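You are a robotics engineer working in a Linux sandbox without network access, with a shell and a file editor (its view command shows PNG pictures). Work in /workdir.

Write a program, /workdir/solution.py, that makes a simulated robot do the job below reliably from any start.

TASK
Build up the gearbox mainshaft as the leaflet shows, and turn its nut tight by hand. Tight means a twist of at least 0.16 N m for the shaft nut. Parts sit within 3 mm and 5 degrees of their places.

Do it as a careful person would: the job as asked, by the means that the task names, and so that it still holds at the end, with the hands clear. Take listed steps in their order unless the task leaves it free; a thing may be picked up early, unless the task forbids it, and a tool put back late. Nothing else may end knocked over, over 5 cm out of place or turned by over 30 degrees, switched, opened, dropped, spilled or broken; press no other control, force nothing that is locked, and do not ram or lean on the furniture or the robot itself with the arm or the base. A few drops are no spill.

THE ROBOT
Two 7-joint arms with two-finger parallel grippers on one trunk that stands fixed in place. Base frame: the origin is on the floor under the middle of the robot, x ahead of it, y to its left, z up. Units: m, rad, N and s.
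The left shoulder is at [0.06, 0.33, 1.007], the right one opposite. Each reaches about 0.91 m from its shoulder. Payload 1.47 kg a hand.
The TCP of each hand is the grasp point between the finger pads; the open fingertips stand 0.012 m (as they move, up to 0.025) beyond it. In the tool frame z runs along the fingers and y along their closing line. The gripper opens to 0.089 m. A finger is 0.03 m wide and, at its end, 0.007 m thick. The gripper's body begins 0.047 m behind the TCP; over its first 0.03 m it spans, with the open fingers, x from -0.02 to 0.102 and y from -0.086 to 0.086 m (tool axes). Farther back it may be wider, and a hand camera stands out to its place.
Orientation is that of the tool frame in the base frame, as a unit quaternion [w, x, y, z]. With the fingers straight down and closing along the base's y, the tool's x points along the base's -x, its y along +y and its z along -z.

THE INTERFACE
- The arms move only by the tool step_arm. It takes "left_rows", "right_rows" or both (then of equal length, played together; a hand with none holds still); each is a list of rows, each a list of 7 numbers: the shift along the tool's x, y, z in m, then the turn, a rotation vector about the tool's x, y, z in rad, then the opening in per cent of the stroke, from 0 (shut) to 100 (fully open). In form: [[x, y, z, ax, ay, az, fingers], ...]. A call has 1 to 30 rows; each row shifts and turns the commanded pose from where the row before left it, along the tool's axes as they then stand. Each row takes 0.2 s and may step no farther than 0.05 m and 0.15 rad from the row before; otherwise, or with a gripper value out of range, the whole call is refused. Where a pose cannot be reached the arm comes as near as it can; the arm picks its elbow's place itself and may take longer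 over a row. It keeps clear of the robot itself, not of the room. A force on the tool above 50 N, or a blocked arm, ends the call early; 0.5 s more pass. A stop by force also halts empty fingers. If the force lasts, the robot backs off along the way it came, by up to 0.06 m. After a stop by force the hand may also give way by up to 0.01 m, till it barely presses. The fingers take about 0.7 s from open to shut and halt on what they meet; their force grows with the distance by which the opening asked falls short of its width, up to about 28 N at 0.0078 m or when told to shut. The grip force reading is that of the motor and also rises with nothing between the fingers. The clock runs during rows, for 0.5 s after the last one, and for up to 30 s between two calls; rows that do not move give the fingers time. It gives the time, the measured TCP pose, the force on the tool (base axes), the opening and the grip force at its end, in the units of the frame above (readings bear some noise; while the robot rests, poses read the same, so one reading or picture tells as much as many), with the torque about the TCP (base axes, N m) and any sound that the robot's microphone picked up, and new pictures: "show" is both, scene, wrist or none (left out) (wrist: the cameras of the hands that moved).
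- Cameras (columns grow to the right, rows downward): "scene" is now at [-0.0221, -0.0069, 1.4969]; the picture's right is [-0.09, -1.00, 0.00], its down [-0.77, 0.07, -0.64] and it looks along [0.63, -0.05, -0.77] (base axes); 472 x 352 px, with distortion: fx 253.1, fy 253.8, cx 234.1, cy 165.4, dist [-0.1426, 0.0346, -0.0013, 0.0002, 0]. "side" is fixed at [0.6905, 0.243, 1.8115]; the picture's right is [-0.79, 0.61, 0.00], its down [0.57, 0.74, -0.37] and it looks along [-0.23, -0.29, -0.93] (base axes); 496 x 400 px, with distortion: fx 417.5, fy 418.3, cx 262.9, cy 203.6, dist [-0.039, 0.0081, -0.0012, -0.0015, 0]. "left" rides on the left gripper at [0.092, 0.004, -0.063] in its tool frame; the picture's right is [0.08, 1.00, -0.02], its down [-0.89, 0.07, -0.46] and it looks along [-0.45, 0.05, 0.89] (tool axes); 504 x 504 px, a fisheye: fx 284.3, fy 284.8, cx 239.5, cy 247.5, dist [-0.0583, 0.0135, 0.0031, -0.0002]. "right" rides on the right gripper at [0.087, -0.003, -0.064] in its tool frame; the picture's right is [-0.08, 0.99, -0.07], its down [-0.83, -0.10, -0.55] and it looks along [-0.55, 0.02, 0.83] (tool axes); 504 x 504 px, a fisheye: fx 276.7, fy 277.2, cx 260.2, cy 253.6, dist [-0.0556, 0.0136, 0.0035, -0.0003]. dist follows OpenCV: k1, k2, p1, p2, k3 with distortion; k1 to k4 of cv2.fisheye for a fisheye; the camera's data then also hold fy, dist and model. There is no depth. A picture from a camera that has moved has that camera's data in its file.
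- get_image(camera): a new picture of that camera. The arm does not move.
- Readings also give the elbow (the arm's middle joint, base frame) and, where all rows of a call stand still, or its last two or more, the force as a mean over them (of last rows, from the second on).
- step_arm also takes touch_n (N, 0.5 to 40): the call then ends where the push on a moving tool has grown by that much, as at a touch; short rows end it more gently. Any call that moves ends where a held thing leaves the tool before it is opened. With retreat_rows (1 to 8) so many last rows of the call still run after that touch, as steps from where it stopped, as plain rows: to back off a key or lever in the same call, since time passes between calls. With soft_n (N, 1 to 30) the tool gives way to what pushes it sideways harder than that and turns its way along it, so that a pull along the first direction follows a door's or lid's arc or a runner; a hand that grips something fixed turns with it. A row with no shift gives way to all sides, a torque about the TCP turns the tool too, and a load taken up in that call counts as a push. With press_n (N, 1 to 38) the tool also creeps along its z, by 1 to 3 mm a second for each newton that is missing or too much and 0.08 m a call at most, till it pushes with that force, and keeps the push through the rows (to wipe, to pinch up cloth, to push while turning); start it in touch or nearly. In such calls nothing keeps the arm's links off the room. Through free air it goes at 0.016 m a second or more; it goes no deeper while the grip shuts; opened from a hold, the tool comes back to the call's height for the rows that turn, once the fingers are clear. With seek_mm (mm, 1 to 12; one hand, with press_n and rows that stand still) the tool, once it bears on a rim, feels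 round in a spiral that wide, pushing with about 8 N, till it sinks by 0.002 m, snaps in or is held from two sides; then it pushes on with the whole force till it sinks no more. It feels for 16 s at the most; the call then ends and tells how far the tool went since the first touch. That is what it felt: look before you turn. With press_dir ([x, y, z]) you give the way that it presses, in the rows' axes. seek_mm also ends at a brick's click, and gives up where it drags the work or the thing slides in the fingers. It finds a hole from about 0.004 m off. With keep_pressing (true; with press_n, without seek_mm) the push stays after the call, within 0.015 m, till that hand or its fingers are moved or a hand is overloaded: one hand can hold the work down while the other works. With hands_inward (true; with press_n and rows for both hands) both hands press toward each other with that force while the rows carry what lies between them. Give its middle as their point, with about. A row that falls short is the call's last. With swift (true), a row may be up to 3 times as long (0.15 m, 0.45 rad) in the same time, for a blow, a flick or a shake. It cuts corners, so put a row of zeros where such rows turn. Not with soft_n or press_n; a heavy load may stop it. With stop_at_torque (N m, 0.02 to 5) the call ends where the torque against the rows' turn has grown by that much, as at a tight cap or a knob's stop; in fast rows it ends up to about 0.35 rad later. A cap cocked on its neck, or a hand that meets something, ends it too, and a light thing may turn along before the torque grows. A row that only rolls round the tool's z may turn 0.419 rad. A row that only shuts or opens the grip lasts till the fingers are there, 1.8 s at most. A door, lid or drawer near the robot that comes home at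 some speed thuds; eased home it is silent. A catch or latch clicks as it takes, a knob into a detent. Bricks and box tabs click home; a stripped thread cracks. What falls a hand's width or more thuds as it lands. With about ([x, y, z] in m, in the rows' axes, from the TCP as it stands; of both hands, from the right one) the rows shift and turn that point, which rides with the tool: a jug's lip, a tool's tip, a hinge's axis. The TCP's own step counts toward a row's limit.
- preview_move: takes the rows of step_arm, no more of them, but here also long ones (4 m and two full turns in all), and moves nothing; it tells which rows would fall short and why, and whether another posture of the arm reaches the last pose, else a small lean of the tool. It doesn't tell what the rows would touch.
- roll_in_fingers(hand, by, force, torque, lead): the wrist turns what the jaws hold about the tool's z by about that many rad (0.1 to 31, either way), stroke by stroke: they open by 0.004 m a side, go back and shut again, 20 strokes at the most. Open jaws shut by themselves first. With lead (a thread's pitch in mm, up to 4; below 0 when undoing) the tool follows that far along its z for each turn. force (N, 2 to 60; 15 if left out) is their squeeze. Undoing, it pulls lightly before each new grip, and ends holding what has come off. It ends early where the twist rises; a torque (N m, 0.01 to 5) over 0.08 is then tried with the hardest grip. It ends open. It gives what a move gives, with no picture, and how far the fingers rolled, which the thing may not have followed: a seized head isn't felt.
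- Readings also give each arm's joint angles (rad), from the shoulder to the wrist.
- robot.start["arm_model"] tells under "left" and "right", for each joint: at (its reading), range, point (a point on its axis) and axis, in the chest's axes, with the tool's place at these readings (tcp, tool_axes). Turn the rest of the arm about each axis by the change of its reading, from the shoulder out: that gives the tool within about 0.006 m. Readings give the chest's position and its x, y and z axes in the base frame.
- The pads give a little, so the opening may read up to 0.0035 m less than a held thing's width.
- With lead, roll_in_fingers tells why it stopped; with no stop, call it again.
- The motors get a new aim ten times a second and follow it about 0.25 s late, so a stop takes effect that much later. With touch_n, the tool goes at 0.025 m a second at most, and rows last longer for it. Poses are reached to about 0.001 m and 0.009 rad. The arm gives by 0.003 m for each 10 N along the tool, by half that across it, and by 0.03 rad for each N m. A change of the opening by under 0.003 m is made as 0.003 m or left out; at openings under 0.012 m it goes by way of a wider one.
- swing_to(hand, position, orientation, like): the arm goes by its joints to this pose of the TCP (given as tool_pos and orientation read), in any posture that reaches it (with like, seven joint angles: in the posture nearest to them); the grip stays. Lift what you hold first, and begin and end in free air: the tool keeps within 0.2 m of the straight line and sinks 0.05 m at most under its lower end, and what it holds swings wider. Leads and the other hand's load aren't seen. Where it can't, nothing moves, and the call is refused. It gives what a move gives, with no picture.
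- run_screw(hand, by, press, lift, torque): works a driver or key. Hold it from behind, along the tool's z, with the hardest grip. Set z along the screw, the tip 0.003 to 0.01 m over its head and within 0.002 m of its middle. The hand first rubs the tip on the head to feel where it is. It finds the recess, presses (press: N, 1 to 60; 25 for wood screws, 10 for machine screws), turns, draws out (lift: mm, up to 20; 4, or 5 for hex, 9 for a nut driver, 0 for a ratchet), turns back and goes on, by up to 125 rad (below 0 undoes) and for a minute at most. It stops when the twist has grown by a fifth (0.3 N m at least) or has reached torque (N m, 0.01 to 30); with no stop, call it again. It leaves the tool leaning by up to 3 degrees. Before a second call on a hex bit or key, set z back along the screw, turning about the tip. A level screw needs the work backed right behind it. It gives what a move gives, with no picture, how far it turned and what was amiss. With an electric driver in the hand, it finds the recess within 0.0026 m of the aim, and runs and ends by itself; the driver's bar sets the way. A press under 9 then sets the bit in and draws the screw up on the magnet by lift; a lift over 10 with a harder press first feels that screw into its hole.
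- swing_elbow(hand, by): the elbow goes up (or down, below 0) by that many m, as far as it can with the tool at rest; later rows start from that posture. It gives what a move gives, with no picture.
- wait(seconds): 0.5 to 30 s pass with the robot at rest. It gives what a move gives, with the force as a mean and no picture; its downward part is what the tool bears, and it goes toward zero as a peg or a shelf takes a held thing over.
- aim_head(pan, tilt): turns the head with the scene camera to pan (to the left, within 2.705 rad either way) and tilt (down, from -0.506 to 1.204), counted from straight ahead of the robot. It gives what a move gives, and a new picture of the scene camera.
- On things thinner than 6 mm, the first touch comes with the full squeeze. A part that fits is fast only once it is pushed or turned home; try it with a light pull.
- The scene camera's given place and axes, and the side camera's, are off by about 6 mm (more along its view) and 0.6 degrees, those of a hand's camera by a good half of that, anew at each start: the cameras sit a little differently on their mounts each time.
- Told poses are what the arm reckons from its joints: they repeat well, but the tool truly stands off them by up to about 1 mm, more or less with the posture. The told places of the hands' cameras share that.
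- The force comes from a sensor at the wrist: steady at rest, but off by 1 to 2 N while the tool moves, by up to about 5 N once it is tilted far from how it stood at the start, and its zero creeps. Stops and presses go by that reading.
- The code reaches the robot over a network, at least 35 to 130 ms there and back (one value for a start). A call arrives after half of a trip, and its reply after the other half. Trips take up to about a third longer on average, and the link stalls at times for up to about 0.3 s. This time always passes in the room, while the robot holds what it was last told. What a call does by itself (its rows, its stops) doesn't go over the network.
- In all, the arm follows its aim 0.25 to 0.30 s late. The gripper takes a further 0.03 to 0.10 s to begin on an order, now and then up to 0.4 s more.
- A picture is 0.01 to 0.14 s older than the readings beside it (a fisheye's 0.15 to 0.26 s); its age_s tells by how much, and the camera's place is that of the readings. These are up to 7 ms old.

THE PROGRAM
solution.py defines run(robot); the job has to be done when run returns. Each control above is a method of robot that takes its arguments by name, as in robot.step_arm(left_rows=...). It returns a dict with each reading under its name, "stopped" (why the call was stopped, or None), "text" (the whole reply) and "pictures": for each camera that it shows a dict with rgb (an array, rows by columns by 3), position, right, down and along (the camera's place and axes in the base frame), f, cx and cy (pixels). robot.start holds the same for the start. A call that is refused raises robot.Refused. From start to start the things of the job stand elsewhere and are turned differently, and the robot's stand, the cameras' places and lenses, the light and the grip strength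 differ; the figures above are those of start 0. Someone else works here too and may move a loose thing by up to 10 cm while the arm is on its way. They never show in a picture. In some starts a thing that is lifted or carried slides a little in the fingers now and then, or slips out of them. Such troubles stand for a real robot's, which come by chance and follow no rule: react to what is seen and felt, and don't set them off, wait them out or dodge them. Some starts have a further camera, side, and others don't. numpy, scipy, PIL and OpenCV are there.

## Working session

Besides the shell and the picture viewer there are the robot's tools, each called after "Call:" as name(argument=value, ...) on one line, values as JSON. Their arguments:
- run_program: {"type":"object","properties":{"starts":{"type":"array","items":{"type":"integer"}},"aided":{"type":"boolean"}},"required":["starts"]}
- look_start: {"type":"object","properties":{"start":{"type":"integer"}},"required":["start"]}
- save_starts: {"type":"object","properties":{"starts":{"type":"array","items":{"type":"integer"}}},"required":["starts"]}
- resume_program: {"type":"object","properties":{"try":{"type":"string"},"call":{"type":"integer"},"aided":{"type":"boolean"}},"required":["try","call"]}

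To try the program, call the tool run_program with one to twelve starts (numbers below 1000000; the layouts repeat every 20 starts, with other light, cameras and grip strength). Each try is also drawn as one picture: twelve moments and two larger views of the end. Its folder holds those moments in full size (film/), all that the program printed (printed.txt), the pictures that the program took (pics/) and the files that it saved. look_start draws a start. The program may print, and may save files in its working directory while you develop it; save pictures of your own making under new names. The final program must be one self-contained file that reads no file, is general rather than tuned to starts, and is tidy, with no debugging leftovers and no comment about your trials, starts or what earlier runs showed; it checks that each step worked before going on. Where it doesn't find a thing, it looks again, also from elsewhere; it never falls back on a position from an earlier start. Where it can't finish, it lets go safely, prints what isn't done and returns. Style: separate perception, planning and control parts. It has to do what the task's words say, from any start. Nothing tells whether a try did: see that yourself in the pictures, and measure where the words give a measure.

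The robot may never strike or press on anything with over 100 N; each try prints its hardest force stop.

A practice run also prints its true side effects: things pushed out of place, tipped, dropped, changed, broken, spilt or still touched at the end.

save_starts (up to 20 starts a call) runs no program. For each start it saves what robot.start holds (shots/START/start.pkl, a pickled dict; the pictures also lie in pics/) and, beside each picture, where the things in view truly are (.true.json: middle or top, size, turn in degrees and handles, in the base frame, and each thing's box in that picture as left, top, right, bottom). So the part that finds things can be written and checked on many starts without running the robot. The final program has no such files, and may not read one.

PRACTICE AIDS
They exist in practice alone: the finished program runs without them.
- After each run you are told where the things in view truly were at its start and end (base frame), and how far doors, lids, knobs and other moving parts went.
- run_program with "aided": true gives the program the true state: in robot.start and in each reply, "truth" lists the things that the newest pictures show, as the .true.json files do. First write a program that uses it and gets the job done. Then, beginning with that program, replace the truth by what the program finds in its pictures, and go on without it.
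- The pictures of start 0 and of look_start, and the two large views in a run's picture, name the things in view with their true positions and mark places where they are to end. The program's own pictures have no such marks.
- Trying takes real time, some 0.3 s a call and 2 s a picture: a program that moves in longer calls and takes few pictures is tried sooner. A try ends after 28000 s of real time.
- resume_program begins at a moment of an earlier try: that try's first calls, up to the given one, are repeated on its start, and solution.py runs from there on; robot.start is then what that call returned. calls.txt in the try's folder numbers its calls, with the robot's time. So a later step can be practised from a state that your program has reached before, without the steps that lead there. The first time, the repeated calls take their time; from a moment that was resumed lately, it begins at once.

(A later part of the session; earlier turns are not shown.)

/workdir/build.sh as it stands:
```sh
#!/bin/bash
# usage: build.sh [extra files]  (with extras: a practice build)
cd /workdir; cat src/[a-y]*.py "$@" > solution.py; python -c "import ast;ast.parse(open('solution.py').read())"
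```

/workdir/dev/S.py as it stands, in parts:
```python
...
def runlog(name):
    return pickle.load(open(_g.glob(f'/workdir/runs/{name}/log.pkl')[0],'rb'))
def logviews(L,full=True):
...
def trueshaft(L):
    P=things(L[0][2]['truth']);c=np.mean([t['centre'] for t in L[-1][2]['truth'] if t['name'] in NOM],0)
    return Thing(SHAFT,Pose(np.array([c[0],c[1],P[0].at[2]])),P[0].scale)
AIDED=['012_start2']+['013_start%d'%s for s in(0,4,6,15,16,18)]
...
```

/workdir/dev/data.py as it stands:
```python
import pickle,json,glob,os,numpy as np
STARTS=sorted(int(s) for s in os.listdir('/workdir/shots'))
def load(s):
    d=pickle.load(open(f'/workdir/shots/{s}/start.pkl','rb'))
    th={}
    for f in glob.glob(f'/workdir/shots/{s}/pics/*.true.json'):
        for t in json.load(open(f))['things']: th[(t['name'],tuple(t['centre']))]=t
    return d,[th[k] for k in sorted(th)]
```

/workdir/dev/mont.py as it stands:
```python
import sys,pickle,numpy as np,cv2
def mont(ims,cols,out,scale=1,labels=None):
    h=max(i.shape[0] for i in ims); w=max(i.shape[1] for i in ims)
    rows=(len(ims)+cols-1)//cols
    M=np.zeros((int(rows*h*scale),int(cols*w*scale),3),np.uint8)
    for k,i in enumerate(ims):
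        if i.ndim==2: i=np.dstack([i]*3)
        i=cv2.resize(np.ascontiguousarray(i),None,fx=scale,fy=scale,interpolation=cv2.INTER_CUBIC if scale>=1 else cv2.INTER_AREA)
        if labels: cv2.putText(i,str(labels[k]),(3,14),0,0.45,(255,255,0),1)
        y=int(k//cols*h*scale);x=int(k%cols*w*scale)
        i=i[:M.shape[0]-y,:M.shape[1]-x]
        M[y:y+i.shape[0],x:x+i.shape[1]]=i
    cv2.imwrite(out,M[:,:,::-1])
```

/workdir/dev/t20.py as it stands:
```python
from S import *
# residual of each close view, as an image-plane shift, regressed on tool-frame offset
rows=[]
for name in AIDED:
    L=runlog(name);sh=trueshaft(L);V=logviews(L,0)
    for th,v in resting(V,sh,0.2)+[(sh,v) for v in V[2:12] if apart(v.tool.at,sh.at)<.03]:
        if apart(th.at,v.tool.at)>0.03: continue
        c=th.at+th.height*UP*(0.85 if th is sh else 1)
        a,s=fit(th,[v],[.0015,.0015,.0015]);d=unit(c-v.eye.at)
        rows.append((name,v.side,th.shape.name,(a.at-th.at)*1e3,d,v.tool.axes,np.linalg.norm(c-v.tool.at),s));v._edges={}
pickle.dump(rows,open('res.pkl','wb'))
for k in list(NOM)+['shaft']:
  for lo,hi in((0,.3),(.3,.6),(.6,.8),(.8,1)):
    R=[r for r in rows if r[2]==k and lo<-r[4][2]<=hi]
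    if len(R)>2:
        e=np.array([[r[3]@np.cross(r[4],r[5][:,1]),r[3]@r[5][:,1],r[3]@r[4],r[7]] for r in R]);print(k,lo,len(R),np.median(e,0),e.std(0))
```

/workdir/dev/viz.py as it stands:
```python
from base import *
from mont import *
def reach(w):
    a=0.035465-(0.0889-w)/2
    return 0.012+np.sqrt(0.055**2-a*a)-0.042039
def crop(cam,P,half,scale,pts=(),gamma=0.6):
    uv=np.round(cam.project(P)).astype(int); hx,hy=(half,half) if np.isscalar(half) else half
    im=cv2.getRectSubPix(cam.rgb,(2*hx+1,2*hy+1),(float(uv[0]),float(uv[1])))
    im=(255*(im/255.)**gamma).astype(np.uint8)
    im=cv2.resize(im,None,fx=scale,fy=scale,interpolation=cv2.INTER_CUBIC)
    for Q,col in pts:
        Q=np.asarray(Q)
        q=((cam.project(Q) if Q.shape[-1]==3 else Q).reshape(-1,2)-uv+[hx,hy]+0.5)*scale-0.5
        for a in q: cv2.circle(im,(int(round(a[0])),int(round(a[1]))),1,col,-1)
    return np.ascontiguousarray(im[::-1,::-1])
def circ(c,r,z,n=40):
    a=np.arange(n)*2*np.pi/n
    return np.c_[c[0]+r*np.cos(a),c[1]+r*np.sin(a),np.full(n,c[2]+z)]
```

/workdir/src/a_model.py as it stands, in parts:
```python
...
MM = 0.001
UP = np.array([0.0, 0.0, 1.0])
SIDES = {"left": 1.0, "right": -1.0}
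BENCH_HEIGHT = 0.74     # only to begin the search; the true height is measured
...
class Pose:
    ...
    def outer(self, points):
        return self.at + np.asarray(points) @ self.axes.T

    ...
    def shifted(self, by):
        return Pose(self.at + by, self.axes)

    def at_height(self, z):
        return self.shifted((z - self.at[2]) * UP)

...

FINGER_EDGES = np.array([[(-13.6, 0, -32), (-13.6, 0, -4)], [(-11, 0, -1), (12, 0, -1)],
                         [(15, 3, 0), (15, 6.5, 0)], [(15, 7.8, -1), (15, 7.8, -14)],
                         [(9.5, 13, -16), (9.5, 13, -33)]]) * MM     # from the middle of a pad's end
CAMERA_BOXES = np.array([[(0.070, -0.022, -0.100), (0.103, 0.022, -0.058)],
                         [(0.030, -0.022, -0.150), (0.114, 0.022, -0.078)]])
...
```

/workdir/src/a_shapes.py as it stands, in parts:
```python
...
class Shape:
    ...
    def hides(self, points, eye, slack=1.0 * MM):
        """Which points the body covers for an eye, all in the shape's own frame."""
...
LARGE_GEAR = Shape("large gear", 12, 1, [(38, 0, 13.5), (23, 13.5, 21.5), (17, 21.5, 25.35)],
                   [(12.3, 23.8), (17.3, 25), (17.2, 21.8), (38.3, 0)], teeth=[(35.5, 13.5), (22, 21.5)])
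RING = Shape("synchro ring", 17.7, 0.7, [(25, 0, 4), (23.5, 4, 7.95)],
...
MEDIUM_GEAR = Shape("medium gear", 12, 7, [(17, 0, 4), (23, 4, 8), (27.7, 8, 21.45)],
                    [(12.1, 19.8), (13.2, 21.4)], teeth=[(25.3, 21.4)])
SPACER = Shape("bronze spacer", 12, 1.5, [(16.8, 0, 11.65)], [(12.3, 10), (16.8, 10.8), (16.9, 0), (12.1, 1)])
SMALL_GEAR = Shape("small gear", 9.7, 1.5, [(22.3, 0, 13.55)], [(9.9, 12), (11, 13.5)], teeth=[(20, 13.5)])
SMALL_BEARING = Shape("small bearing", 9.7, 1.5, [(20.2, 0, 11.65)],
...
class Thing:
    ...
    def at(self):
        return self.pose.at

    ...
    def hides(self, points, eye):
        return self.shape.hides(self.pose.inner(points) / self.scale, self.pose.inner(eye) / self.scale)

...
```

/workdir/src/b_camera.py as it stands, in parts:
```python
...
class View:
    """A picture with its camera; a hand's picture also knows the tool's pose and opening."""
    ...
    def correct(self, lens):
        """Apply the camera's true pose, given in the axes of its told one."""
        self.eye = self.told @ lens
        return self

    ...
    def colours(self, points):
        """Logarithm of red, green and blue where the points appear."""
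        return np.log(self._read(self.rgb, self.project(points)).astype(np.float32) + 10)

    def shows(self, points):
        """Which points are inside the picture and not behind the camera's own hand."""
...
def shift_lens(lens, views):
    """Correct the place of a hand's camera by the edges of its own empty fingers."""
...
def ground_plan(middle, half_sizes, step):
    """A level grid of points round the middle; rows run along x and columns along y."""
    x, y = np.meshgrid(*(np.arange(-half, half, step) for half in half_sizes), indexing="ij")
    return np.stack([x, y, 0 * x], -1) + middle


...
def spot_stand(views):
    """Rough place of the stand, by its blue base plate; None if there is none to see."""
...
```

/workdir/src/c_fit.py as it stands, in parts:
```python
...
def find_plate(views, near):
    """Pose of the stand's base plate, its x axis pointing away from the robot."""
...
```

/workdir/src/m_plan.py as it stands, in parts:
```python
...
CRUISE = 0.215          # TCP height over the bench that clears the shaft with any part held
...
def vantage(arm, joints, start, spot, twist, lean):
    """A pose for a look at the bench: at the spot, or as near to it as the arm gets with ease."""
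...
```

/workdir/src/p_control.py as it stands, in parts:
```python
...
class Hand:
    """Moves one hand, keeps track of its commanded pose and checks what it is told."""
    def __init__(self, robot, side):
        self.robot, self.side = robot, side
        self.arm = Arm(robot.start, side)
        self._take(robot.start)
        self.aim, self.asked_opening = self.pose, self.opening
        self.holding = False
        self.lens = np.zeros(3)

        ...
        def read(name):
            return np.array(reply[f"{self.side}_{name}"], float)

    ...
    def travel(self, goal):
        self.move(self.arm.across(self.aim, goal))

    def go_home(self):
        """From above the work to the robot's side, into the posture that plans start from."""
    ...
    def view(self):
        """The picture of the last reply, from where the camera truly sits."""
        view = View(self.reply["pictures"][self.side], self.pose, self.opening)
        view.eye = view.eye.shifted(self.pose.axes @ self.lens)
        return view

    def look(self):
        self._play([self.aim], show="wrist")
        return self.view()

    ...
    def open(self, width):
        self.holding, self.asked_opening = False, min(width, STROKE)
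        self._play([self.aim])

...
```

View /workdir/start0/pics/000_scene.png

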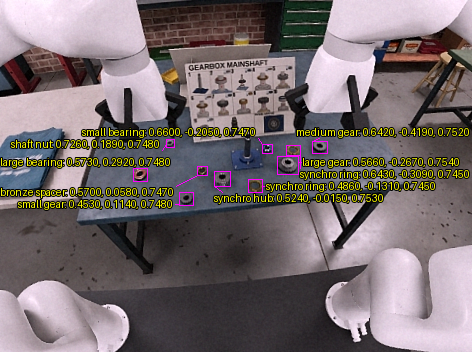

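```bash
cd /workdir && python - <<'E'
import re
p='src/a_model.py';s=open(p).read()
old=s[s.index('FINGER_EDGES'):s.index('CAMERA_BOXES')]
new='''FINGER_EDGES = np.array([[(-14.1, 0, -33), (-14.1, 0, -5)], [(-11.5, 0, -1.7), (11.5, 0, -1.7)],
                         [(14.5, 3, -0.7), (14.5, 6.5, -0.7)], [(14.5, 7.8, -2), (14.5, 7.8, -15)],
                         [(9, 13, -17), (9, 13, -34)]]) * MM     # from the middle of a pad's end
'''
open(p,'w').write(s.replace(old,new))
p='src/a_shapes.py';s=open(p).read()
s=s.replace("teeth=[(35.5, 13.5), (22, 21.5)]","teeth=[(37, 12.3), (22, 21.5)]").replace("teeth=[(25.3, 21.4)]","teeth=[(26.8, 20.7)]").replace("teeth=[(20, 13.5)]","teeth=[(21.4, 13.2)]")
open(p,'w').write(s)
E
cd dev && time python t20.py
```

```text
large bearing 0 8 [ 0.04 -0.07  2.39  0.51] [0.59 0.44 1.56 0.04]
large bearing 0.3 8 [-0.23  0.03 -0.39  0.61] [0.72 0.35 0.81 0.04]
large bearing 0.6 14 [-0.12 -0.47 -0.33  0.75] [0.63 0.35 0.73 0.03]
large gear 0 7 [-0.29  0.05 -0.36  0.38] [1.03 0.5  1.51 0.03]
large gear 0.3 4 [0.04 0.03 0.93 0.32] [0.61 0.54 0.91 0.03]
large gear 0.6 5 [-0.42  0.33  0.68  0.3 ] [1.16 0.58 0.79 0.02]
synchro ring 0 17 [0.02 0.09 1.52 0.48] [0.88 0.86 1.41 0.04]
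synchro ring 0.3 17 [-0.09 -0.29  0.21  0.65] [0.78 0.83 1.33 0.03]
synchro ring 0.6 17 [-0.47 -0.43 -1.3   0.73] [0.75 0.87 0.86 0.03]
synchro hub 0 7 [ 0.07 -0.37 -1.48  0.36] [0.72 0.82 1.92 0.05]
synchro hub 0.3 10 [-0.52  0.07 -1.03  0.52] [0.54 0.51 1.4  0.02]
synchro hub 0.6 9 [-0.37 -0.5  -0.05  0.6 ] [0.76 0.6  1.13 0.03]
medium gear 0.3 4 [0.37 0.02 1.07 0.41] [0.16 0.43 0.75 0.04]
medium gear 0.6 13 [0.04 0.07 0.91 0.45] [1.17 0.68 0.8  0.04]
bronze spacer 0.3 3 [ 0.31 -0.12  0.47  0.6 ] [1.17 0.76 0.89 0.02]
bronze spacer 0.6 11 [ 0.15 -0.11  0.68  0.69] [0.85 0.63 0.93 0.06]
bronze spacer 0.8 6 [-0.33 -0.24  0.38  0.75] [0.98 0.56 1.5  0.04]
small gear 0.6 13 [-0.28 -0.12  1.86  0.43] [0.57 0.47 1.12 0.03]
small gear 0.8 4 [-0.58 -0.52  1.58  0.45] [0.49 0.42 0.61 0.02]
small bearing 0.6 12 [-0.19 -0.04  0.03  0.6 ] [0.85 0.55 1.16 0.05]
small bearing 0.8 5 [-0.57 -0.27  0.25  0.68] [0.67 0.39 1.59 0.04]
shaft nut 0.6 23 [ 0.11  0.14 -0.08  0.58] [1.08 0.62 1.44 0.04]
shaft nut 0.8 5 [-0.38 -0.06 -1.97  0.6 ] [0.63 0.49 1.02 0.05]
shaft 0.6 28 [ 0.17 -0.11 -0.25  0.67] [0.78 0.56 1.25 0.04]
shaft 0.8 11 [-0.12  0.04 -1.01  0.66] [0.6  0.57 1.17 0.04]
real	0m40.855s
user	0m41.457s
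sys	0m1.011s
```

```bash
cd /workdir/dev && cat > t21.py <<'E'
from S import *
import sys
L=runlog(sys.argv[1]);V=logviews(L,0)
vs=[v for s in SIDES for v in [v for v in V if v.side==s][:6]]
mont([v.rgb[::-1,::-1] for v in vs],4,'/workdir/m.png',0.9)
E
python t21.py 013_start4
```

```text
(no output)
```

View /workdir/m.png

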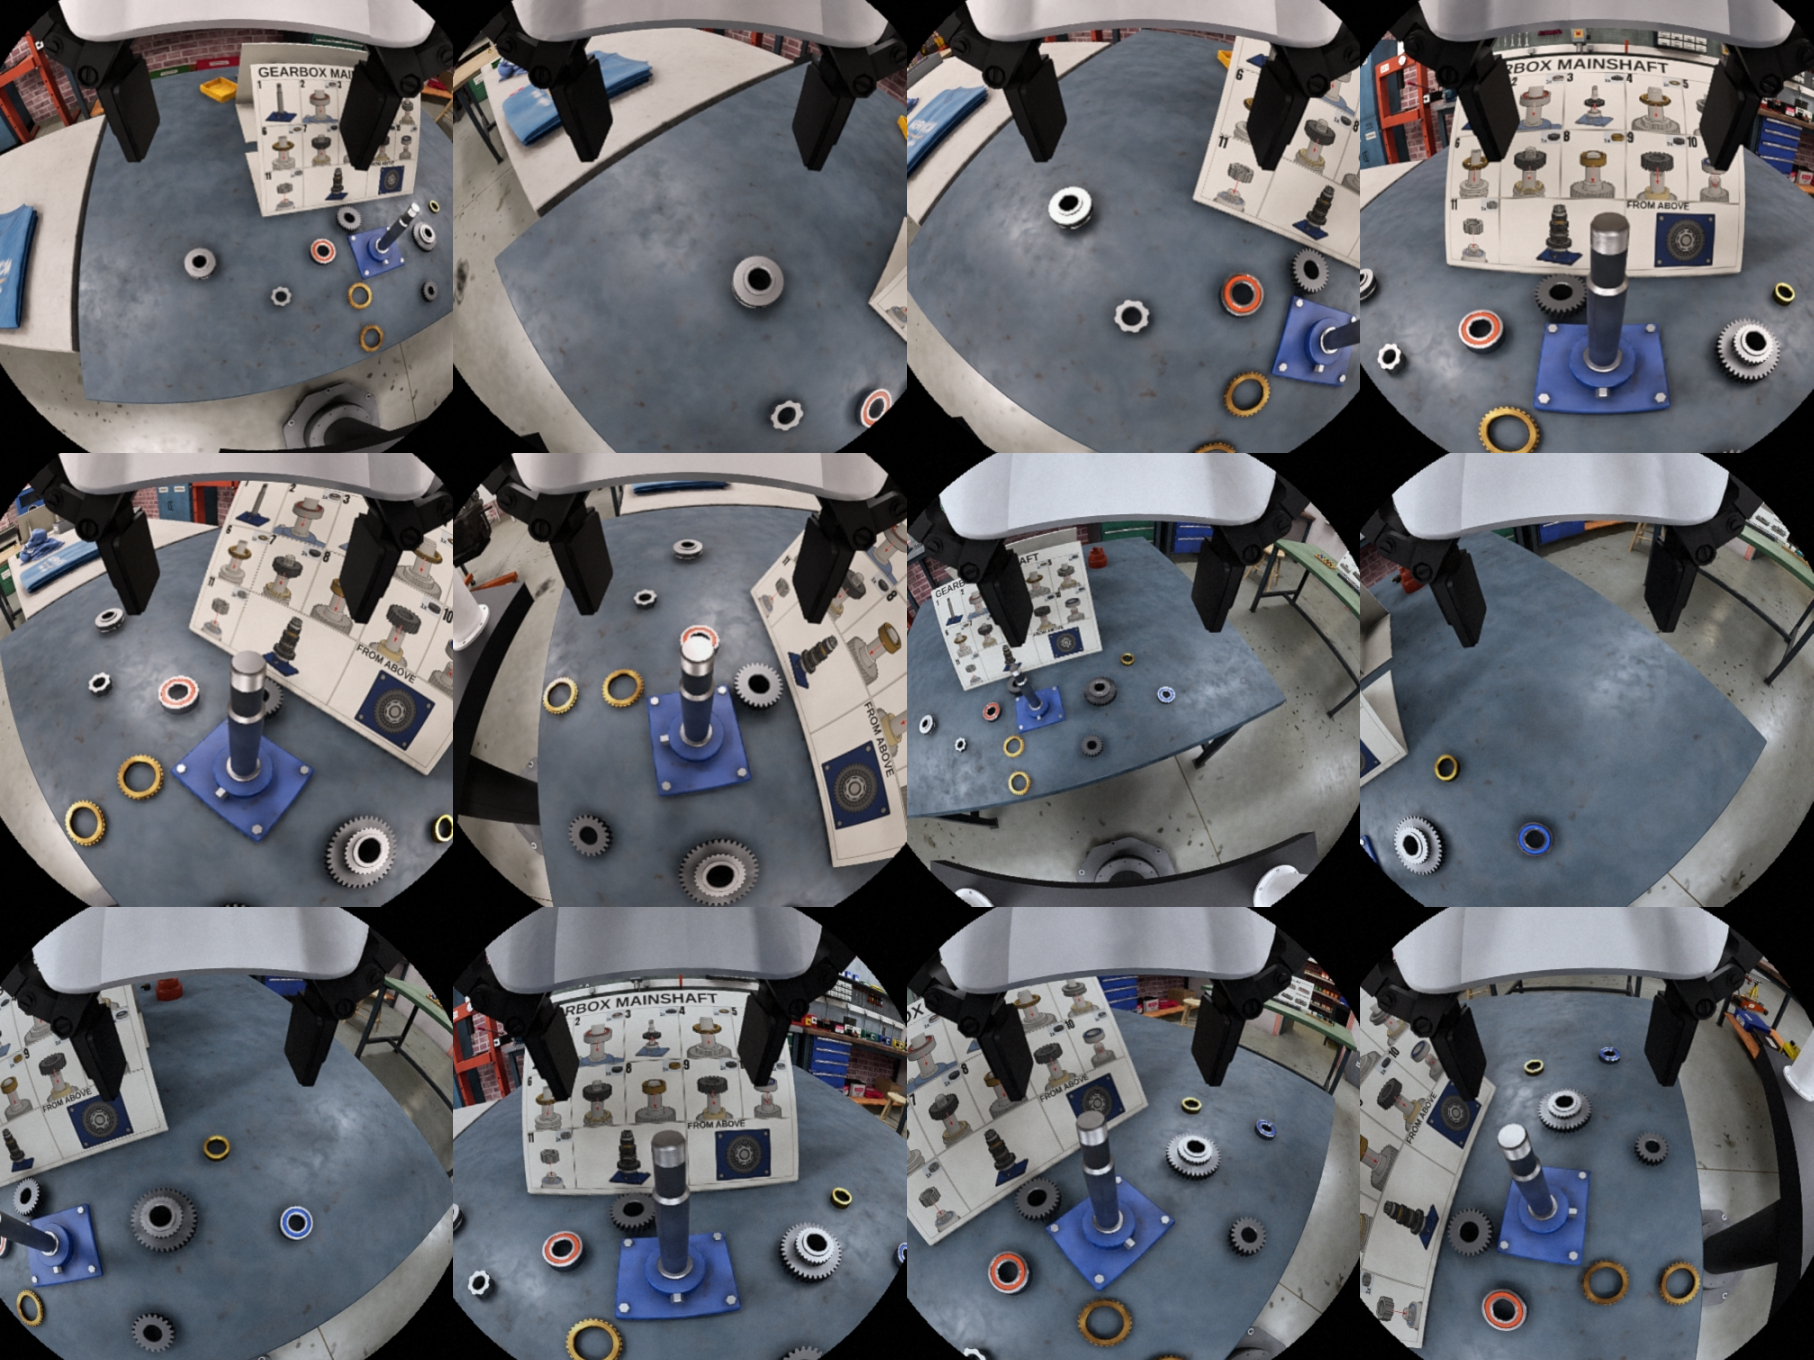

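```bash
cd /workdir/dev && cat > t22.py <<'E'
from S import *
ims=[]
for name in AIDED:
    L=runlog(name);sh=trueshaft(L);V=logviews(L,0)
    vs=[v for s in SIDES for v in [v for v in V if v.side==s][1:6]]
    plate=find_plate(vs,sh.at+.008*UP).at_height(sh.at[2])
    G=plate.outer(ground_plan([0,0,0.01],(0.3,0.6),0.002))
    c=sum(v.shows(G)*(np.linalg.norm(G-v.eye.at,axis=-1)<0.45)*~sh.hides(G,v.eye.at) for v in vs)
    w=[v.shows(G)*~sh.hides(G,v.eye.at)/np.linalg.norm(G-v.eye.at,axis=-1)**6 for v in vs]
    im=np.exp(sum(v.colours(G)*k[...,None] for v,k in zip(vs,w))/(sum(w)+1e-9)[...,None])
    ims+=[np.clip(im,0,255).astype(np.uint8)[::-1,::-1],np.clip(c*50,0,255).astype(np.uint8)[::-1,::-1]]
mont(ims,4,'/workdir/m.png',0.75)
E
python t22.py
```

```text
(no output)
```

View /workdir/m.png

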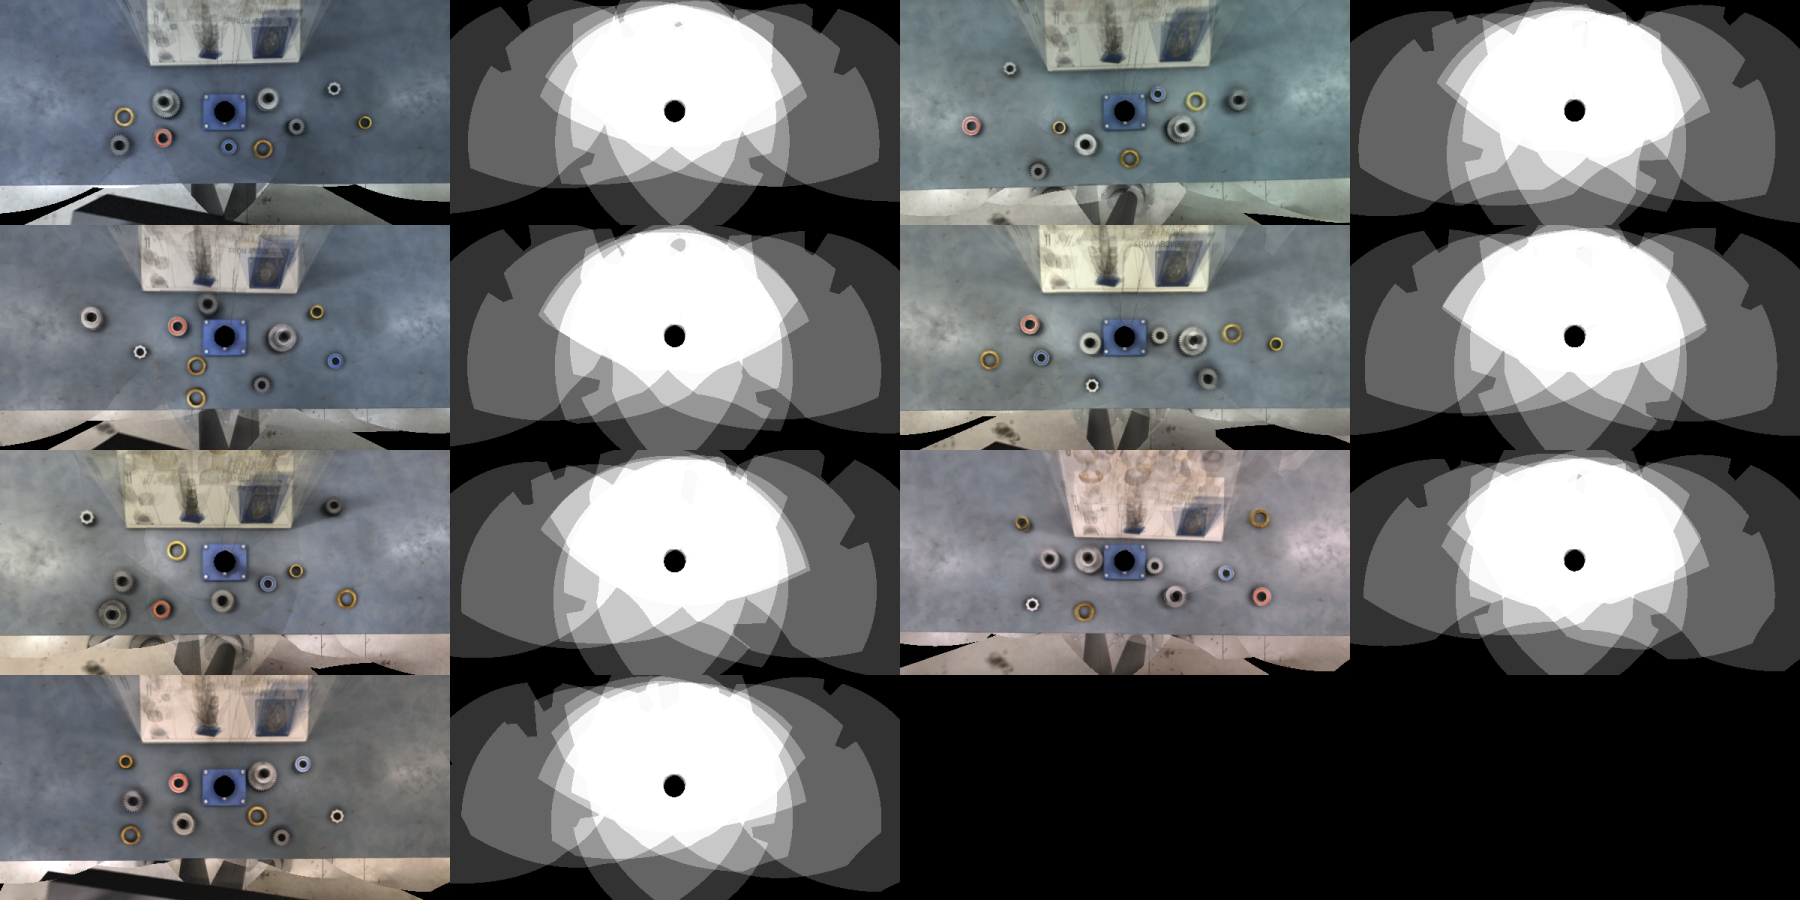

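```bash
cd /workdir && python - <<'E'
p='src/p_control.py';s=open(p).read()
s=s.replace("self.lens = np.zeros(3)","self.lens = Pose(np.zeros(3))")
s=s.replace('''        view = View(self.reply["pictures"][self.side], self.pose, self.opening)
        view.eye = view.eye.shifted(self.pose.axes @ self.lens)
        return view
''','''        return View(self.reply["pictures"][self.side], self.pose, self.opening).correct(self.lens)
''')
open(p,'w').write(s)
E
cat > dev/j3.py <<'E'
def run(robot):
    hands={s:Hand(robot,s) for s in SIDES}
    for h in hands.values(): h.lens=shift_lens(h.lens,[h.view()])
    V=[h.view() for h in hands.values()]
    plate=find_plate(V,spot_stand(V+[View(robot.start['pictures']['scene'])])).at_height(BENCH_HEIGHT)
    for h in hands.values(): h.go_home()
    for h in hands.values():
        for x,y,hd,lean in((0.05,0.40,0.5,0),(-0.08,0.36,0.5,0),(-0.06,0.2,0.5,0),(0,0,0.5,.45),(0,0,1.2,0.2),(0,0,1.9,0)):
            h.travel(vantage(h.arm,h.joints,h.aim,plate.outer([x,y*h.arm.sign,CRUISE]),hd,lean));h.look()
        h.go_home()
    robot.get_image(camera='scene')
E
./build.sh dev/j3.py dev/debug.py
```

```text
(no output)
```

Call:
run_program(starts=[101,103,105,107,108,109,110,111,112,113,114,117], aided=true)

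```text
start 101: the program ran to its end; ended at 60 s after 33 calls; force stops 0; side effects: none; picture: runs/014_start101/film.png
truly, at the start (base frame, m): large bearing middle [0.44, -0.05, 0.741], turned 3.0 degrees; large gear middle [0.394, 0.3, 0.746], turned -90.0 degrees; synchro hub middle [0.525, -0.081, 0.745], turned 73.0 degrees; medium gear middle [0.641, -0.226, 0.744], turned 98.0 degrees; bronze spacer middle [0.412, 0.03, 0.739], turned 150.0 degrees; small gear middle [0.551, 0.165, 0.74], turned -56.0 degrees; small bearing middle [0.472, -0.211, 0.739], turned -127.0 degrees; synchro ring middle [0.631, -0.028, 0.737], turned 11.0 degrees; synchro ring middle [0.566, 0.405, 0.737], turned 176.0 degrees; shaft nut middle [0.489, 0.267, 0.74], turned 173.0 degrees
truly, at the end (base frame, m): large bearing middle [0.44, -0.05, 0.741], turned 3.0 degrees; large gear middle [0.394, 0.3, 0.746], turned -90.0 degrees; synchro hub middle [0.525, -0.081, 0.745], turned 73.0 degrees; medium gear middle [0.641, -0.226, 0.744], turned 98.0 degrees; bronze spacer middle [0.412, 0.03, 0.739], turned 150.0 degrees; small gear middle [0.551, 0.165, 0.74], turned -56.0 degrees; small bearing middle [0.472, -0.211, 0.739], turned -127.0 degrees; synchro ring middle [0.631, -0.028, 0.737], turned 11.0 degrees; synchro ring middle [0.566, 0.405, 0.737], turned 176.0 degrees; shaft nut middle [0.489, 0.267, 0.74], turned 173.0 degrees

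start 103: the program ran to its end; ended at 58 s after 33 calls; force stops 0; side effects: none; picture: runs/014_start103/film.png
truly, at the start (base frame, m): large bearing middle [0.597, 0.321, 0.751], turned 146.0 degrees; large gear middle [0.662, 0.003, 0.756], turned 103.0 degrees; synchro hub middle [0.633, 0.217, 0.756], turned -44.0 degrees; medium gear middle [0.722, -0.208, 0.754], turned -123.0 degrees; bronze spacer middle [0.682, -0.094, 0.749], turned 64.0 degrees; small gear middle [0.735, 0.449, 0.75], turned 147.0 degrees; small bearing middle [0.488, 0.218, 0.749], turned -77.0 degrees; synchro ring middle [0.52, 0.024, 0.747], turned -46.0 degrees; synchro ring middle [0.549, -0.196, 0.747], turned -68.0 degrees; shaft nut middle [0.529, 0.385, 0.75], turned 160.0 degrees
truly, at the end (base frame, m): large bearing middle [0.597, 0.321, 0.751], turned 146.0 degrees; large gear middle [0.662, 0.003, 0.756], turned 103.0 degrees; synchro hub middle [0.633, 0.217, 0.756], turned -44.0 degrees; medium gear middle [0.722, -0.208, 0.754], turned -123.0 degrees; bronze spacer middle [0.682, -0.094, 0.749], turned 64.0 degrees; small gear middle [0.735, 0.449, 0.75], turned 147.0 degrees; small bearing middle [0.488, 0.218, 0.749], turned -77.0 degrees; synchro ring middle [0.52, 0.024, 0.747], turned -46.0 degrees; synchro ring middle [0.549, -0.196, 0.747], turned -68.0 degrees; shaft nut middle [0.529, 0.385, 0.75], turned 160.0 degrees

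start 105: the program ran to its end; ended at 62 s after 33 calls; force stops 0; side effects: none; picture: runs/014_start105/film.png
truly, at the start (base frame, m): large bearing middle [0.447, 0.251, 0.749], turned -162.0 degrees; large gear middle [0.408, 0.085, 0.754], turned -100.0 degrees; synchro hub middle [0.403, -0.054, 0.754], turned 130.0 degrees; medium gear middle [0.435, -0.156, 0.753], turned 15.0 degrees; bronze spacer middle [0.322, 0.426, 0.748], turned 15.0 degrees; small gear middle [0.492, -0.082, 0.749], turned -35.0 degrees; small bearing middle [0.335, 0.054, 0.748], turned 108.0 degrees; synchro ring middle [0.589, -0.27, 0.746], turned 168.0 degrees; synchro ring middle [0.495, -0.365, 0.746], turned 100.0 degrees; shaft nut middle [0.609, -0.18, 0.748], turned 97.0 degrees; mainshaft leaflet middle [0.72, 0.034, 0.874], turned -74.0 degrees
truly, at the end (base frame, m): large bearing middle [0.447, 0.251, 0.749], turned -162.0 degrees; large gear middle [0.408, 0.085, 0.754], turned -100.0 degrees; synchro hub middle [0.403, -0.054, 0.754], turned 130.0 degrees; medium gear middle [0.435, -0.156, 0.753], turned 15.0 degrees; bronze spacer middle [0.322, 0.426, 0.748], turned 15.0 degrees; small gear middle [0.492, -0.082, 0.749], turned -35.0 degrees; small bearing middle [0.335, 0.054, 0.748], turned 108.0 degrees; synchro ring middle [0.589, -0.27, 0.746], turned 168.0 degrees; synchro ring middle [0.495, -0.365, 0.746], turned 100.0 degrees; shaft nut middle [0.609, -0.18, 0.748], turned 97.0 degrees

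start 107: the program ran to its end; ended at 58 s after 32 calls; force stops 0; side effects: none; picture: runs/014_start107/film.png
truly, at the start (base frame, m): large bearing middle [0.372, -0.18, 0.744], turned 36.0 degrees; large gear middle [0.309, 0.308, 0.749], turned 30.0 degrees; synchro hub middle [0.462, -0.158, 0.748], turned 76.0 degrees; medium gear middle [0.436, 0.317, 0.747], turned 37.0 degrees; bronze spacer middle [0.556, -0.277, 0.742], turned 144.0 degrees; small gear middle [0.429, -0.273, 0.743], turned -131.0 degrees; small bearing middle [0.363, -0.05, 0.742], turned 107.0 degrees; synchro ring middle [0.431, 0.226, 0.74], turned 172.0 degrees; synchro ring middle [0.402, 0.405, 0.74], turned -124.0 degrees; shaft nut middle [0.515, 0.477, 0.743], turned 111.0 degrees; mainshaft leaflet middle [0.637, 0.161, 0.862], turned -77.0 degrees
truly, at the end (base frame, m): large bearing middle [0.372, -0.18, 0.744], turned 36.0 degrees; large gear middle [0.309, 0.308, 0.749], turned 30.0 degrees; synchro hub middle [0.462, -0.158, 0.748], turned 76.0 degrees; medium gear middle [0.436, 0.317, 0.747], turned 37.0 degrees; bronze spacer middle [0.556, -0.277, 0.742], turned 144.0 degrees; small gear middle [0.429, -0.273, 0.743], turned -131.0 degrees; small bearing middle [0.363, -0.05, 0.742], turned 107.0 degrees; synchro ring middle [0.431, 0.226, 0.74], turned 172.0 degrees; synchro ring middle [0.402, 0.405, 0.74], turned -124.0 degrees; shaft nut middle [0.515, 0.477, 0.743], turned 111.0 degrees

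start 108: the program ran to its end; ended at 60 s after 33 calls; force stops 0; side effects: none; picture: runs/014_start108/film.png
truly, at the start (base frame, m): large bearing middle [0.372, 0.117, 0.75], turned 85.0 degrees; large gear middle [0.609, -0.044, 0.755], turned -103.0 degrees; synchro hub middle [0.405, 0.339, 0.754], turned 165.0 degrees; medium gear middle [0.444, -0.056, 0.753], turned -168.0 degrees; bronze spacer middle [0.435, 0.129, 0.748], turned 139.0 degrees; small gear middle [0.568, -0.13, 0.749], turned -60.0 degrees; small bearing middle [0.45, -0.284, 0.748], turned 19.0 degrees; synchro ring middle [0.641, -0.335, 0.746], turned 34.0 degrees; synchro ring middle [0.608, -0.188, 0.746], turned 173.0 degrees; shaft nut middle [0.533, 0.156, 0.749], turned 159.0 degrees
truly, at the end (base frame, m): large bearing middle [0.372, 0.117, 0.75], turned 85.0 degrees; large gear middle [0.609, -0.044, 0.755], turned -103.0 degrees; synchro hub middle [0.405, 0.339, 0.754], turned 165.0 degrees; medium gear middle [0.444, -0.056, 0.753], turned -168.0 degrees; bronze spacer middle [0.435, 0.129, 0.748], turned 139.0 degrees; small gear middle [0.568, -0.13, 0.749], turned -60.0 degrees; small bearing middle [0.45, -0.284, 0.748], turned 19.0 degrees; synchro ring middle [0.641, -0.335, 0.746], turned 34.0 degrees; synchro ring middle [0.608, -0.188, 0.746], turned 173.0 degrees; shaft nut middle [0.533, 0.156, 0.749], turned 159.0 degrees

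start 109: the program ran to its end; ended at 61 s after 33 calls; force stops 0; side effects: none; picture: runs/014_start109/film.png
truly, at the start (base frame, m): large bearing middle [0.684, 0.317, 0.748], turned 11.0 degrees; large gear middle [0.345, 0.222, 0.754], turned 1.0 degrees; synchro hub middle [0.422, -0.116, 0.753], turned -46.0 degrees; medium gear middle [0.561, -0.264, 0.752], turned -9.0 degrees; bronze spacer middle [0.526, -0.105, 0.747], turned 165.0 degrees; small gear middle [0.492, -0.212, 0.748], turned 33.0 degrees; small bearing middle [0.58, -0.083, 0.747], turned 13.0 degrees; synchro ring middle [0.383, -0.052, 0.745], turned -132.0 degrees; synchro ring middle [0.43, 0.131, 0.745], turned -123.0 degrees; shaft nut middle [0.417, 0.344, 0.747], turned 22.0 degrees
truly, at the end (base frame, m): large bearing middle [0.684, 0.317, 0.748], turned 11.0 degrees; large gear middle [0.345, 0.222, 0.754], turned 1.0 degrees; synchro hub middle [0.422, -0.116, 0.753], turned -46.0 degrees; medium gear middle [0.561, -0.264, 0.752], turned -9.0 degrees; bronze spacer middle [0.526, -0.105, 0.747], turned 165.0 degrees; small gear middle [0.492, -0.212, 0.748], turned 33.0 degrees; small bearing middle [0.58, -0.083, 0.747], turned 13.0 degrees; synchro ring middle [0.383, -0.052, 0.745], turned -132.0 degrees; synchro ring middle [0.43, 0.131, 0.745], turned -123.0 degrees; shaft nut middle [0.417, 0.344, 0.747], turned 22.0 degrees

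start 110: the program ran to its end; ended at 57 s after 32 calls; force stops 0; side effects: none; picture: runs/014_start110/film.png
truly, at the start (base frame, m): large bearing middle [0.508, 0.086, 0.747], turned -96.0 degrees; large gear middle [0.353, -0.213, 0.752], turned 10.0 degrees; synchro hub middle [0.404, 0.053, 0.751], turned -161.0 degrees; medium gear middle [0.346, -0.012, 0.75], turned 90.0 degrees; bronze spacer middle [0.375, -0.338, 0.745], turned -83.0 degrees; small gear middle [0.498, 0.006, 0.746], turned -105.0 degrees; small bearing middle [0.328, -0.118, 0.745], turned 12.0 degrees; synchro ring middle [0.319, -0.376, 0.743], turned 110.0 degrees; synchro ring middle [0.518, 0.29, 0.743], turned -54.0 degrees; shaft nut middle [0.481, -0.362, 0.746], turned 149.0 degrees
truly, at the end (base frame, m): large bearing middle [0.508, 0.086, 0.747], turned -96.0 degrees; large gear middle [0.353, -0.213, 0.752], turned 10.0 degrees; synchro hub middle [0.404, 0.053, 0.751], turned -161.0 degrees; medium gear middle [0.346, -0.012, 0.75], turned 90.0 degrees; bronze spacer middle [0.375, -0.338, 0.745], turned -83.0 degrees; small gear middle [0.498, 0.006, 0.746], turned -105.0 degrees; small bearing middle [0.328, -0.118, 0.745], turned 12.0 degrees; synchro ring middle [0.319, -0.376, 0.743], turned 110.0 degrees; synchro ring middle [0.518, 0.29, 0.743], turned -54.0 degrees; shaft nut middle [0.481, -0.362, 0.746], turned 149.0 degrees

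start 111: the program ran to its end; ended at 61 s after 32 calls; force stops 0; side effects: none; picture: runs/014_start111/film.png
truly, at the start (base frame, m): large bearing middle [0.545, 0.122, 0.744], turned 137.0 degrees; large gear middle [0.365, -0.286, 0.75], turned -148.0 degrees; synchro hub middle [0.421, -0.162, 0.749], turned -21.0 degrees; medium gear middle [0.351, 0.369, 0.748], turned -156.0 degrees; bronze spacer middle [0.428, 0.124, 0.743], turned -136.0 degrees; small gear middle [0.371, 0.053, 0.744], turned 100.0 degrees; small bearing middle [0.317, -0.412, 0.743], turned 78.0 degrees; synchro ring middle [0.519, -0.142, 0.741], turned 71.0 degrees; synchro ring middle [0.518, 0.368, 0.741], turned 134.0 degrees; shaft nut middle [0.521, -0.248, 0.743], turned -51.0 degrees
truly, at the end (base frame, m): large bearing middle [0.545, 0.122, 0.744], turned 137.0 degrees; large gear middle [0.365, -0.286, 0.75], turned -148.0 degrees; synchro hub middle [0.421, -0.162, 0.749], turned -21.0 degrees; medium gear middle [0.351, 0.369, 0.748], turned -156.0 degrees; bronze spacer middle [0.428, 0.124, 0.743], turned -136.0 degrees; small gear middle [0.371, 0.053, 0.744], turned 100.0 degrees; small bearing middle [0.317, -0.412, 0.743], turned 78.0 degrees; synchro ring middle [0.519, -0.142, 0.741], turned 71.0 degrees; synchro ring middle [0.518, 0.368, 0.741], turned 134.0 degrees; shaft nut middle [0.521, -0.248, 0.743], turned -51.0 degrees

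start 112: the program ran to its end; ended at 60 s after 32 calls; force stops 0; side effects: none; picture: runs/014_start112/film.png
truly, at the start (base frame, m): large bearing middle [0.485, 0.162, 0.755], turned -98.0 degrees; large gear middle [0.368, -0.238, 0.76], turned -63.0 degrees; synchro hub middle [0.544, -0.397, 0.76], turned 85.0 degrees; medium gear middle [0.363, 0.004, 0.758], turned 90.0 degrees; bronze spacer middle [0.445, 0.033, 0.754], turned -56.0 degrees; small gear middle [0.518, 0.081, 0.755], turned 72.0 degrees; small bearing middle [0.377, -0.066, 0.754], turned 54.0 degrees; synchro ring middle [0.554, -0.176, 0.752], turned 110.0 degrees; synchro ring middle [0.704, 0.192, 0.752], turned 109.0 degrees; shaft nut middle [0.449, -0.322, 0.754], turned -138.0 degrees
truly, at the end (base frame, m): large bearing middle [0.485, 0.162, 0.755], turned -98.0 degrees; large gear middle [0.368, -0.238, 0.76], turned -63.0 degrees; synchro hub middle [0.544, -0.397, 0.76], turned 85.0 degrees; medium gear middle [0.363, 0.004, 0.758], turned 90.0 degrees; bronze spacer middle [0.445, 0.033, 0.754], turned -56.0 degrees; small gear middle [0.518, 0.081, 0.755], turned 72.0 degrees; small bearing middle [0.377, -0.066, 0.754], turned 54.0 degrees; synchro ring middle [0.554, -0.176, 0.752], turned 110.0 degrees; synchro ring middle [0.704, 0.192, 0.752], turned 109.0 degrees; shaft nut middle [0.449, -0.322, 0.754], turned -138.0 degrees

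start 113: the program ran to its end; ended at 60 s after 33 calls; force stops 0; side effects: none; picture: runs/014_start113/film.png
truly, at the start (base frame, m): large bearing middle [0.401, 0.325, 0.756], turned 94.0 degrees; large gear middle [0.427, 0.106, 0.761], turned 15.0 degrees; synchro hub middle [0.332, 0.059, 0.76], turned -50.0 degrees; medium gear middle [0.381, -0.057, 0.759], turned -39.0 degrees; bronze spacer middle [0.545, -0.227, 0.754], turned 161.0 degrees; small gear middle [0.456, -0.128, 0.755], turned 7.0 degrees; small bearing middle [0.456, -0.295, 0.754], turned 117.0 degrees; synchro ring middle [0.375, -0.239, 0.752], turned 136.0 degrees; synchro ring middle [0.403, 0.23, 0.752], turned 175.0 degrees; shaft nut middle [0.665, 0.311, 0.755], turned -9.0 degrees
truly, at the end (base frame, m): large bearing middle [0.401, 0.325, 0.756], turned 94.0 degrees; large gear middle [0.427, 0.106, 0.761], turned 15.0 degrees; synchro hub middle [0.332, 0.059, 0.76], turned -50.0 degrees; medium gear middle [0.381, -0.057, 0.759], turned -39.0 degrees; bronze spacer middle [0.545, -0.227, 0.754], turned 161.0 degrees; small gear middle [0.456, -0.128, 0.755], turned 7.0 degrees; small bearing middle [0.456, -0.295, 0.754], turned 117.0 degrees; synchro ring middle [0.375, -0.239, 0.752], turned 136.0 degrees; synchro ring middle [0.403, 0.23, 0.752], turned 175.0 degrees; shaft nut middle [0.665, 0.311, 0.755], turned -9.0 degrees

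start 114: the program ran to its end; ended at 57 s after 33 calls; force stops 0; side effects: none; picture: runs/014_start114/film.png
truly, at the start (base frame, m): large bearing middle [0.413, -0.086, 0.752], turned 71.0 degrees; large gear middle [0.382, -0.244, 0.757], turned -18.0 degrees; synchro hub middle [0.623, -0.138, 0.757], turned 72.0 degrees; medium gear middle [0.652, 0.093, 0.756], turned 78.0 degrees; bronze spacer middle [0.429, -0.441, 0.751], turned 97.0 degrees; small gear middle [0.589, 0.214, 0.752], turned 55.0 degrees; small bearing middle [0.495, -0.138, 0.751], turned 104.0 degrees; synchro ring middle [0.522, 0.073, 0.749], turned -86.0 degrees; synchro ring middle [0.492, 0.292, 0.749], turned 41.0 degrees; shaft nut middle [0.61, -0.245, 0.751], turned -108.0 degrees
truly, at the end (base frame, m): large bearing middle [0.413, -0.086, 0.752], turned 71.0 degrees; large gear middle [0.382, -0.244, 0.757], turned -18.0 degrees; synchro hub middle [0.623, -0.138, 0.757], turned 72.0 degrees; medium gear middle [0.652, 0.093, 0.756], turned 78.0 degrees; bronze spacer middle [0.429, -0.441, 0.751], turned 97.0 degrees; small gear middle [0.589, 0.214, 0.752], turned 55.0 degrees; small bearing middle [0.495, -0.138, 0.751], turned 104.0 degrees; synchro ring middle [0.522, 0.073, 0.749], turned -86.0 degrees; synchro ring middle [0.492, 0.292, 0.749], turned 41.0 degrees; shaft nut middle [0.61, -0.245, 0.751], turned -108.0 degrees

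start 117: the program ran to its end; ended at 61 s after 33 calls; force stops 0; side effects: none; picture: runs/014_start117/film.png
truly, at the start (base frame, m): large bearing middle [0.495, -0.493, 0.746], turned -71.0 degrees; large gear middle [0.595, -0.273, 0.752], turned -118.0 degrees; synchro hub middle [0.524, -0.074, 0.751], turned -68.0 degrees; medium gear middle [0.642, 0.152, 0.75], turned -72.0 degrees; bronze spacer middle [0.678, 0.047, 0.745], turned 93.0 degrees; small gear middle [0.654, -0.418, 0.746], turned -126.0 degrees; small bearing middle [0.71, 0.168, 0.745], turned -34.0 degrees; synchro ring middle [0.58, 0.047, 0.743], turned -84.0 degrees; synchro ring middle [0.671, -0.215, 0.743], turned -120.0 degrees; shaft nut middle [0.482, -0.297, 0.745], turned -7.0 degrees
truly, at the end (base frame, m): large bearing middle [0.495, -0.493, 0.746], turned -71.0 degrees; large gear middle [0.595, -0.273, 0.752], turned -118.0 degrees; synchro hub middle [0.524, -0.074, 0.751], turned -68.0 degrees; medium gear middle [0.642, 0.152, 0.75], turned -72.0 degrees; bronze spacer middle [0.678, 0.047, 0.745], turned 93.0 degrees; small gear middle [0.654, -0.418, 0.746], turned -126.0 degrees; small bearing middle [0.71, 0.168, 0.745], turned -34.0 degrees; synchro ring middle [0.58, 0.047, 0.743], turned -84.0 degrees; synchro ring middle [0.671, -0.215, 0.743], turned -120.0 degrees; shaft nut middle [0.482, -0.297, 0.745], turned -7.0 degrees
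```

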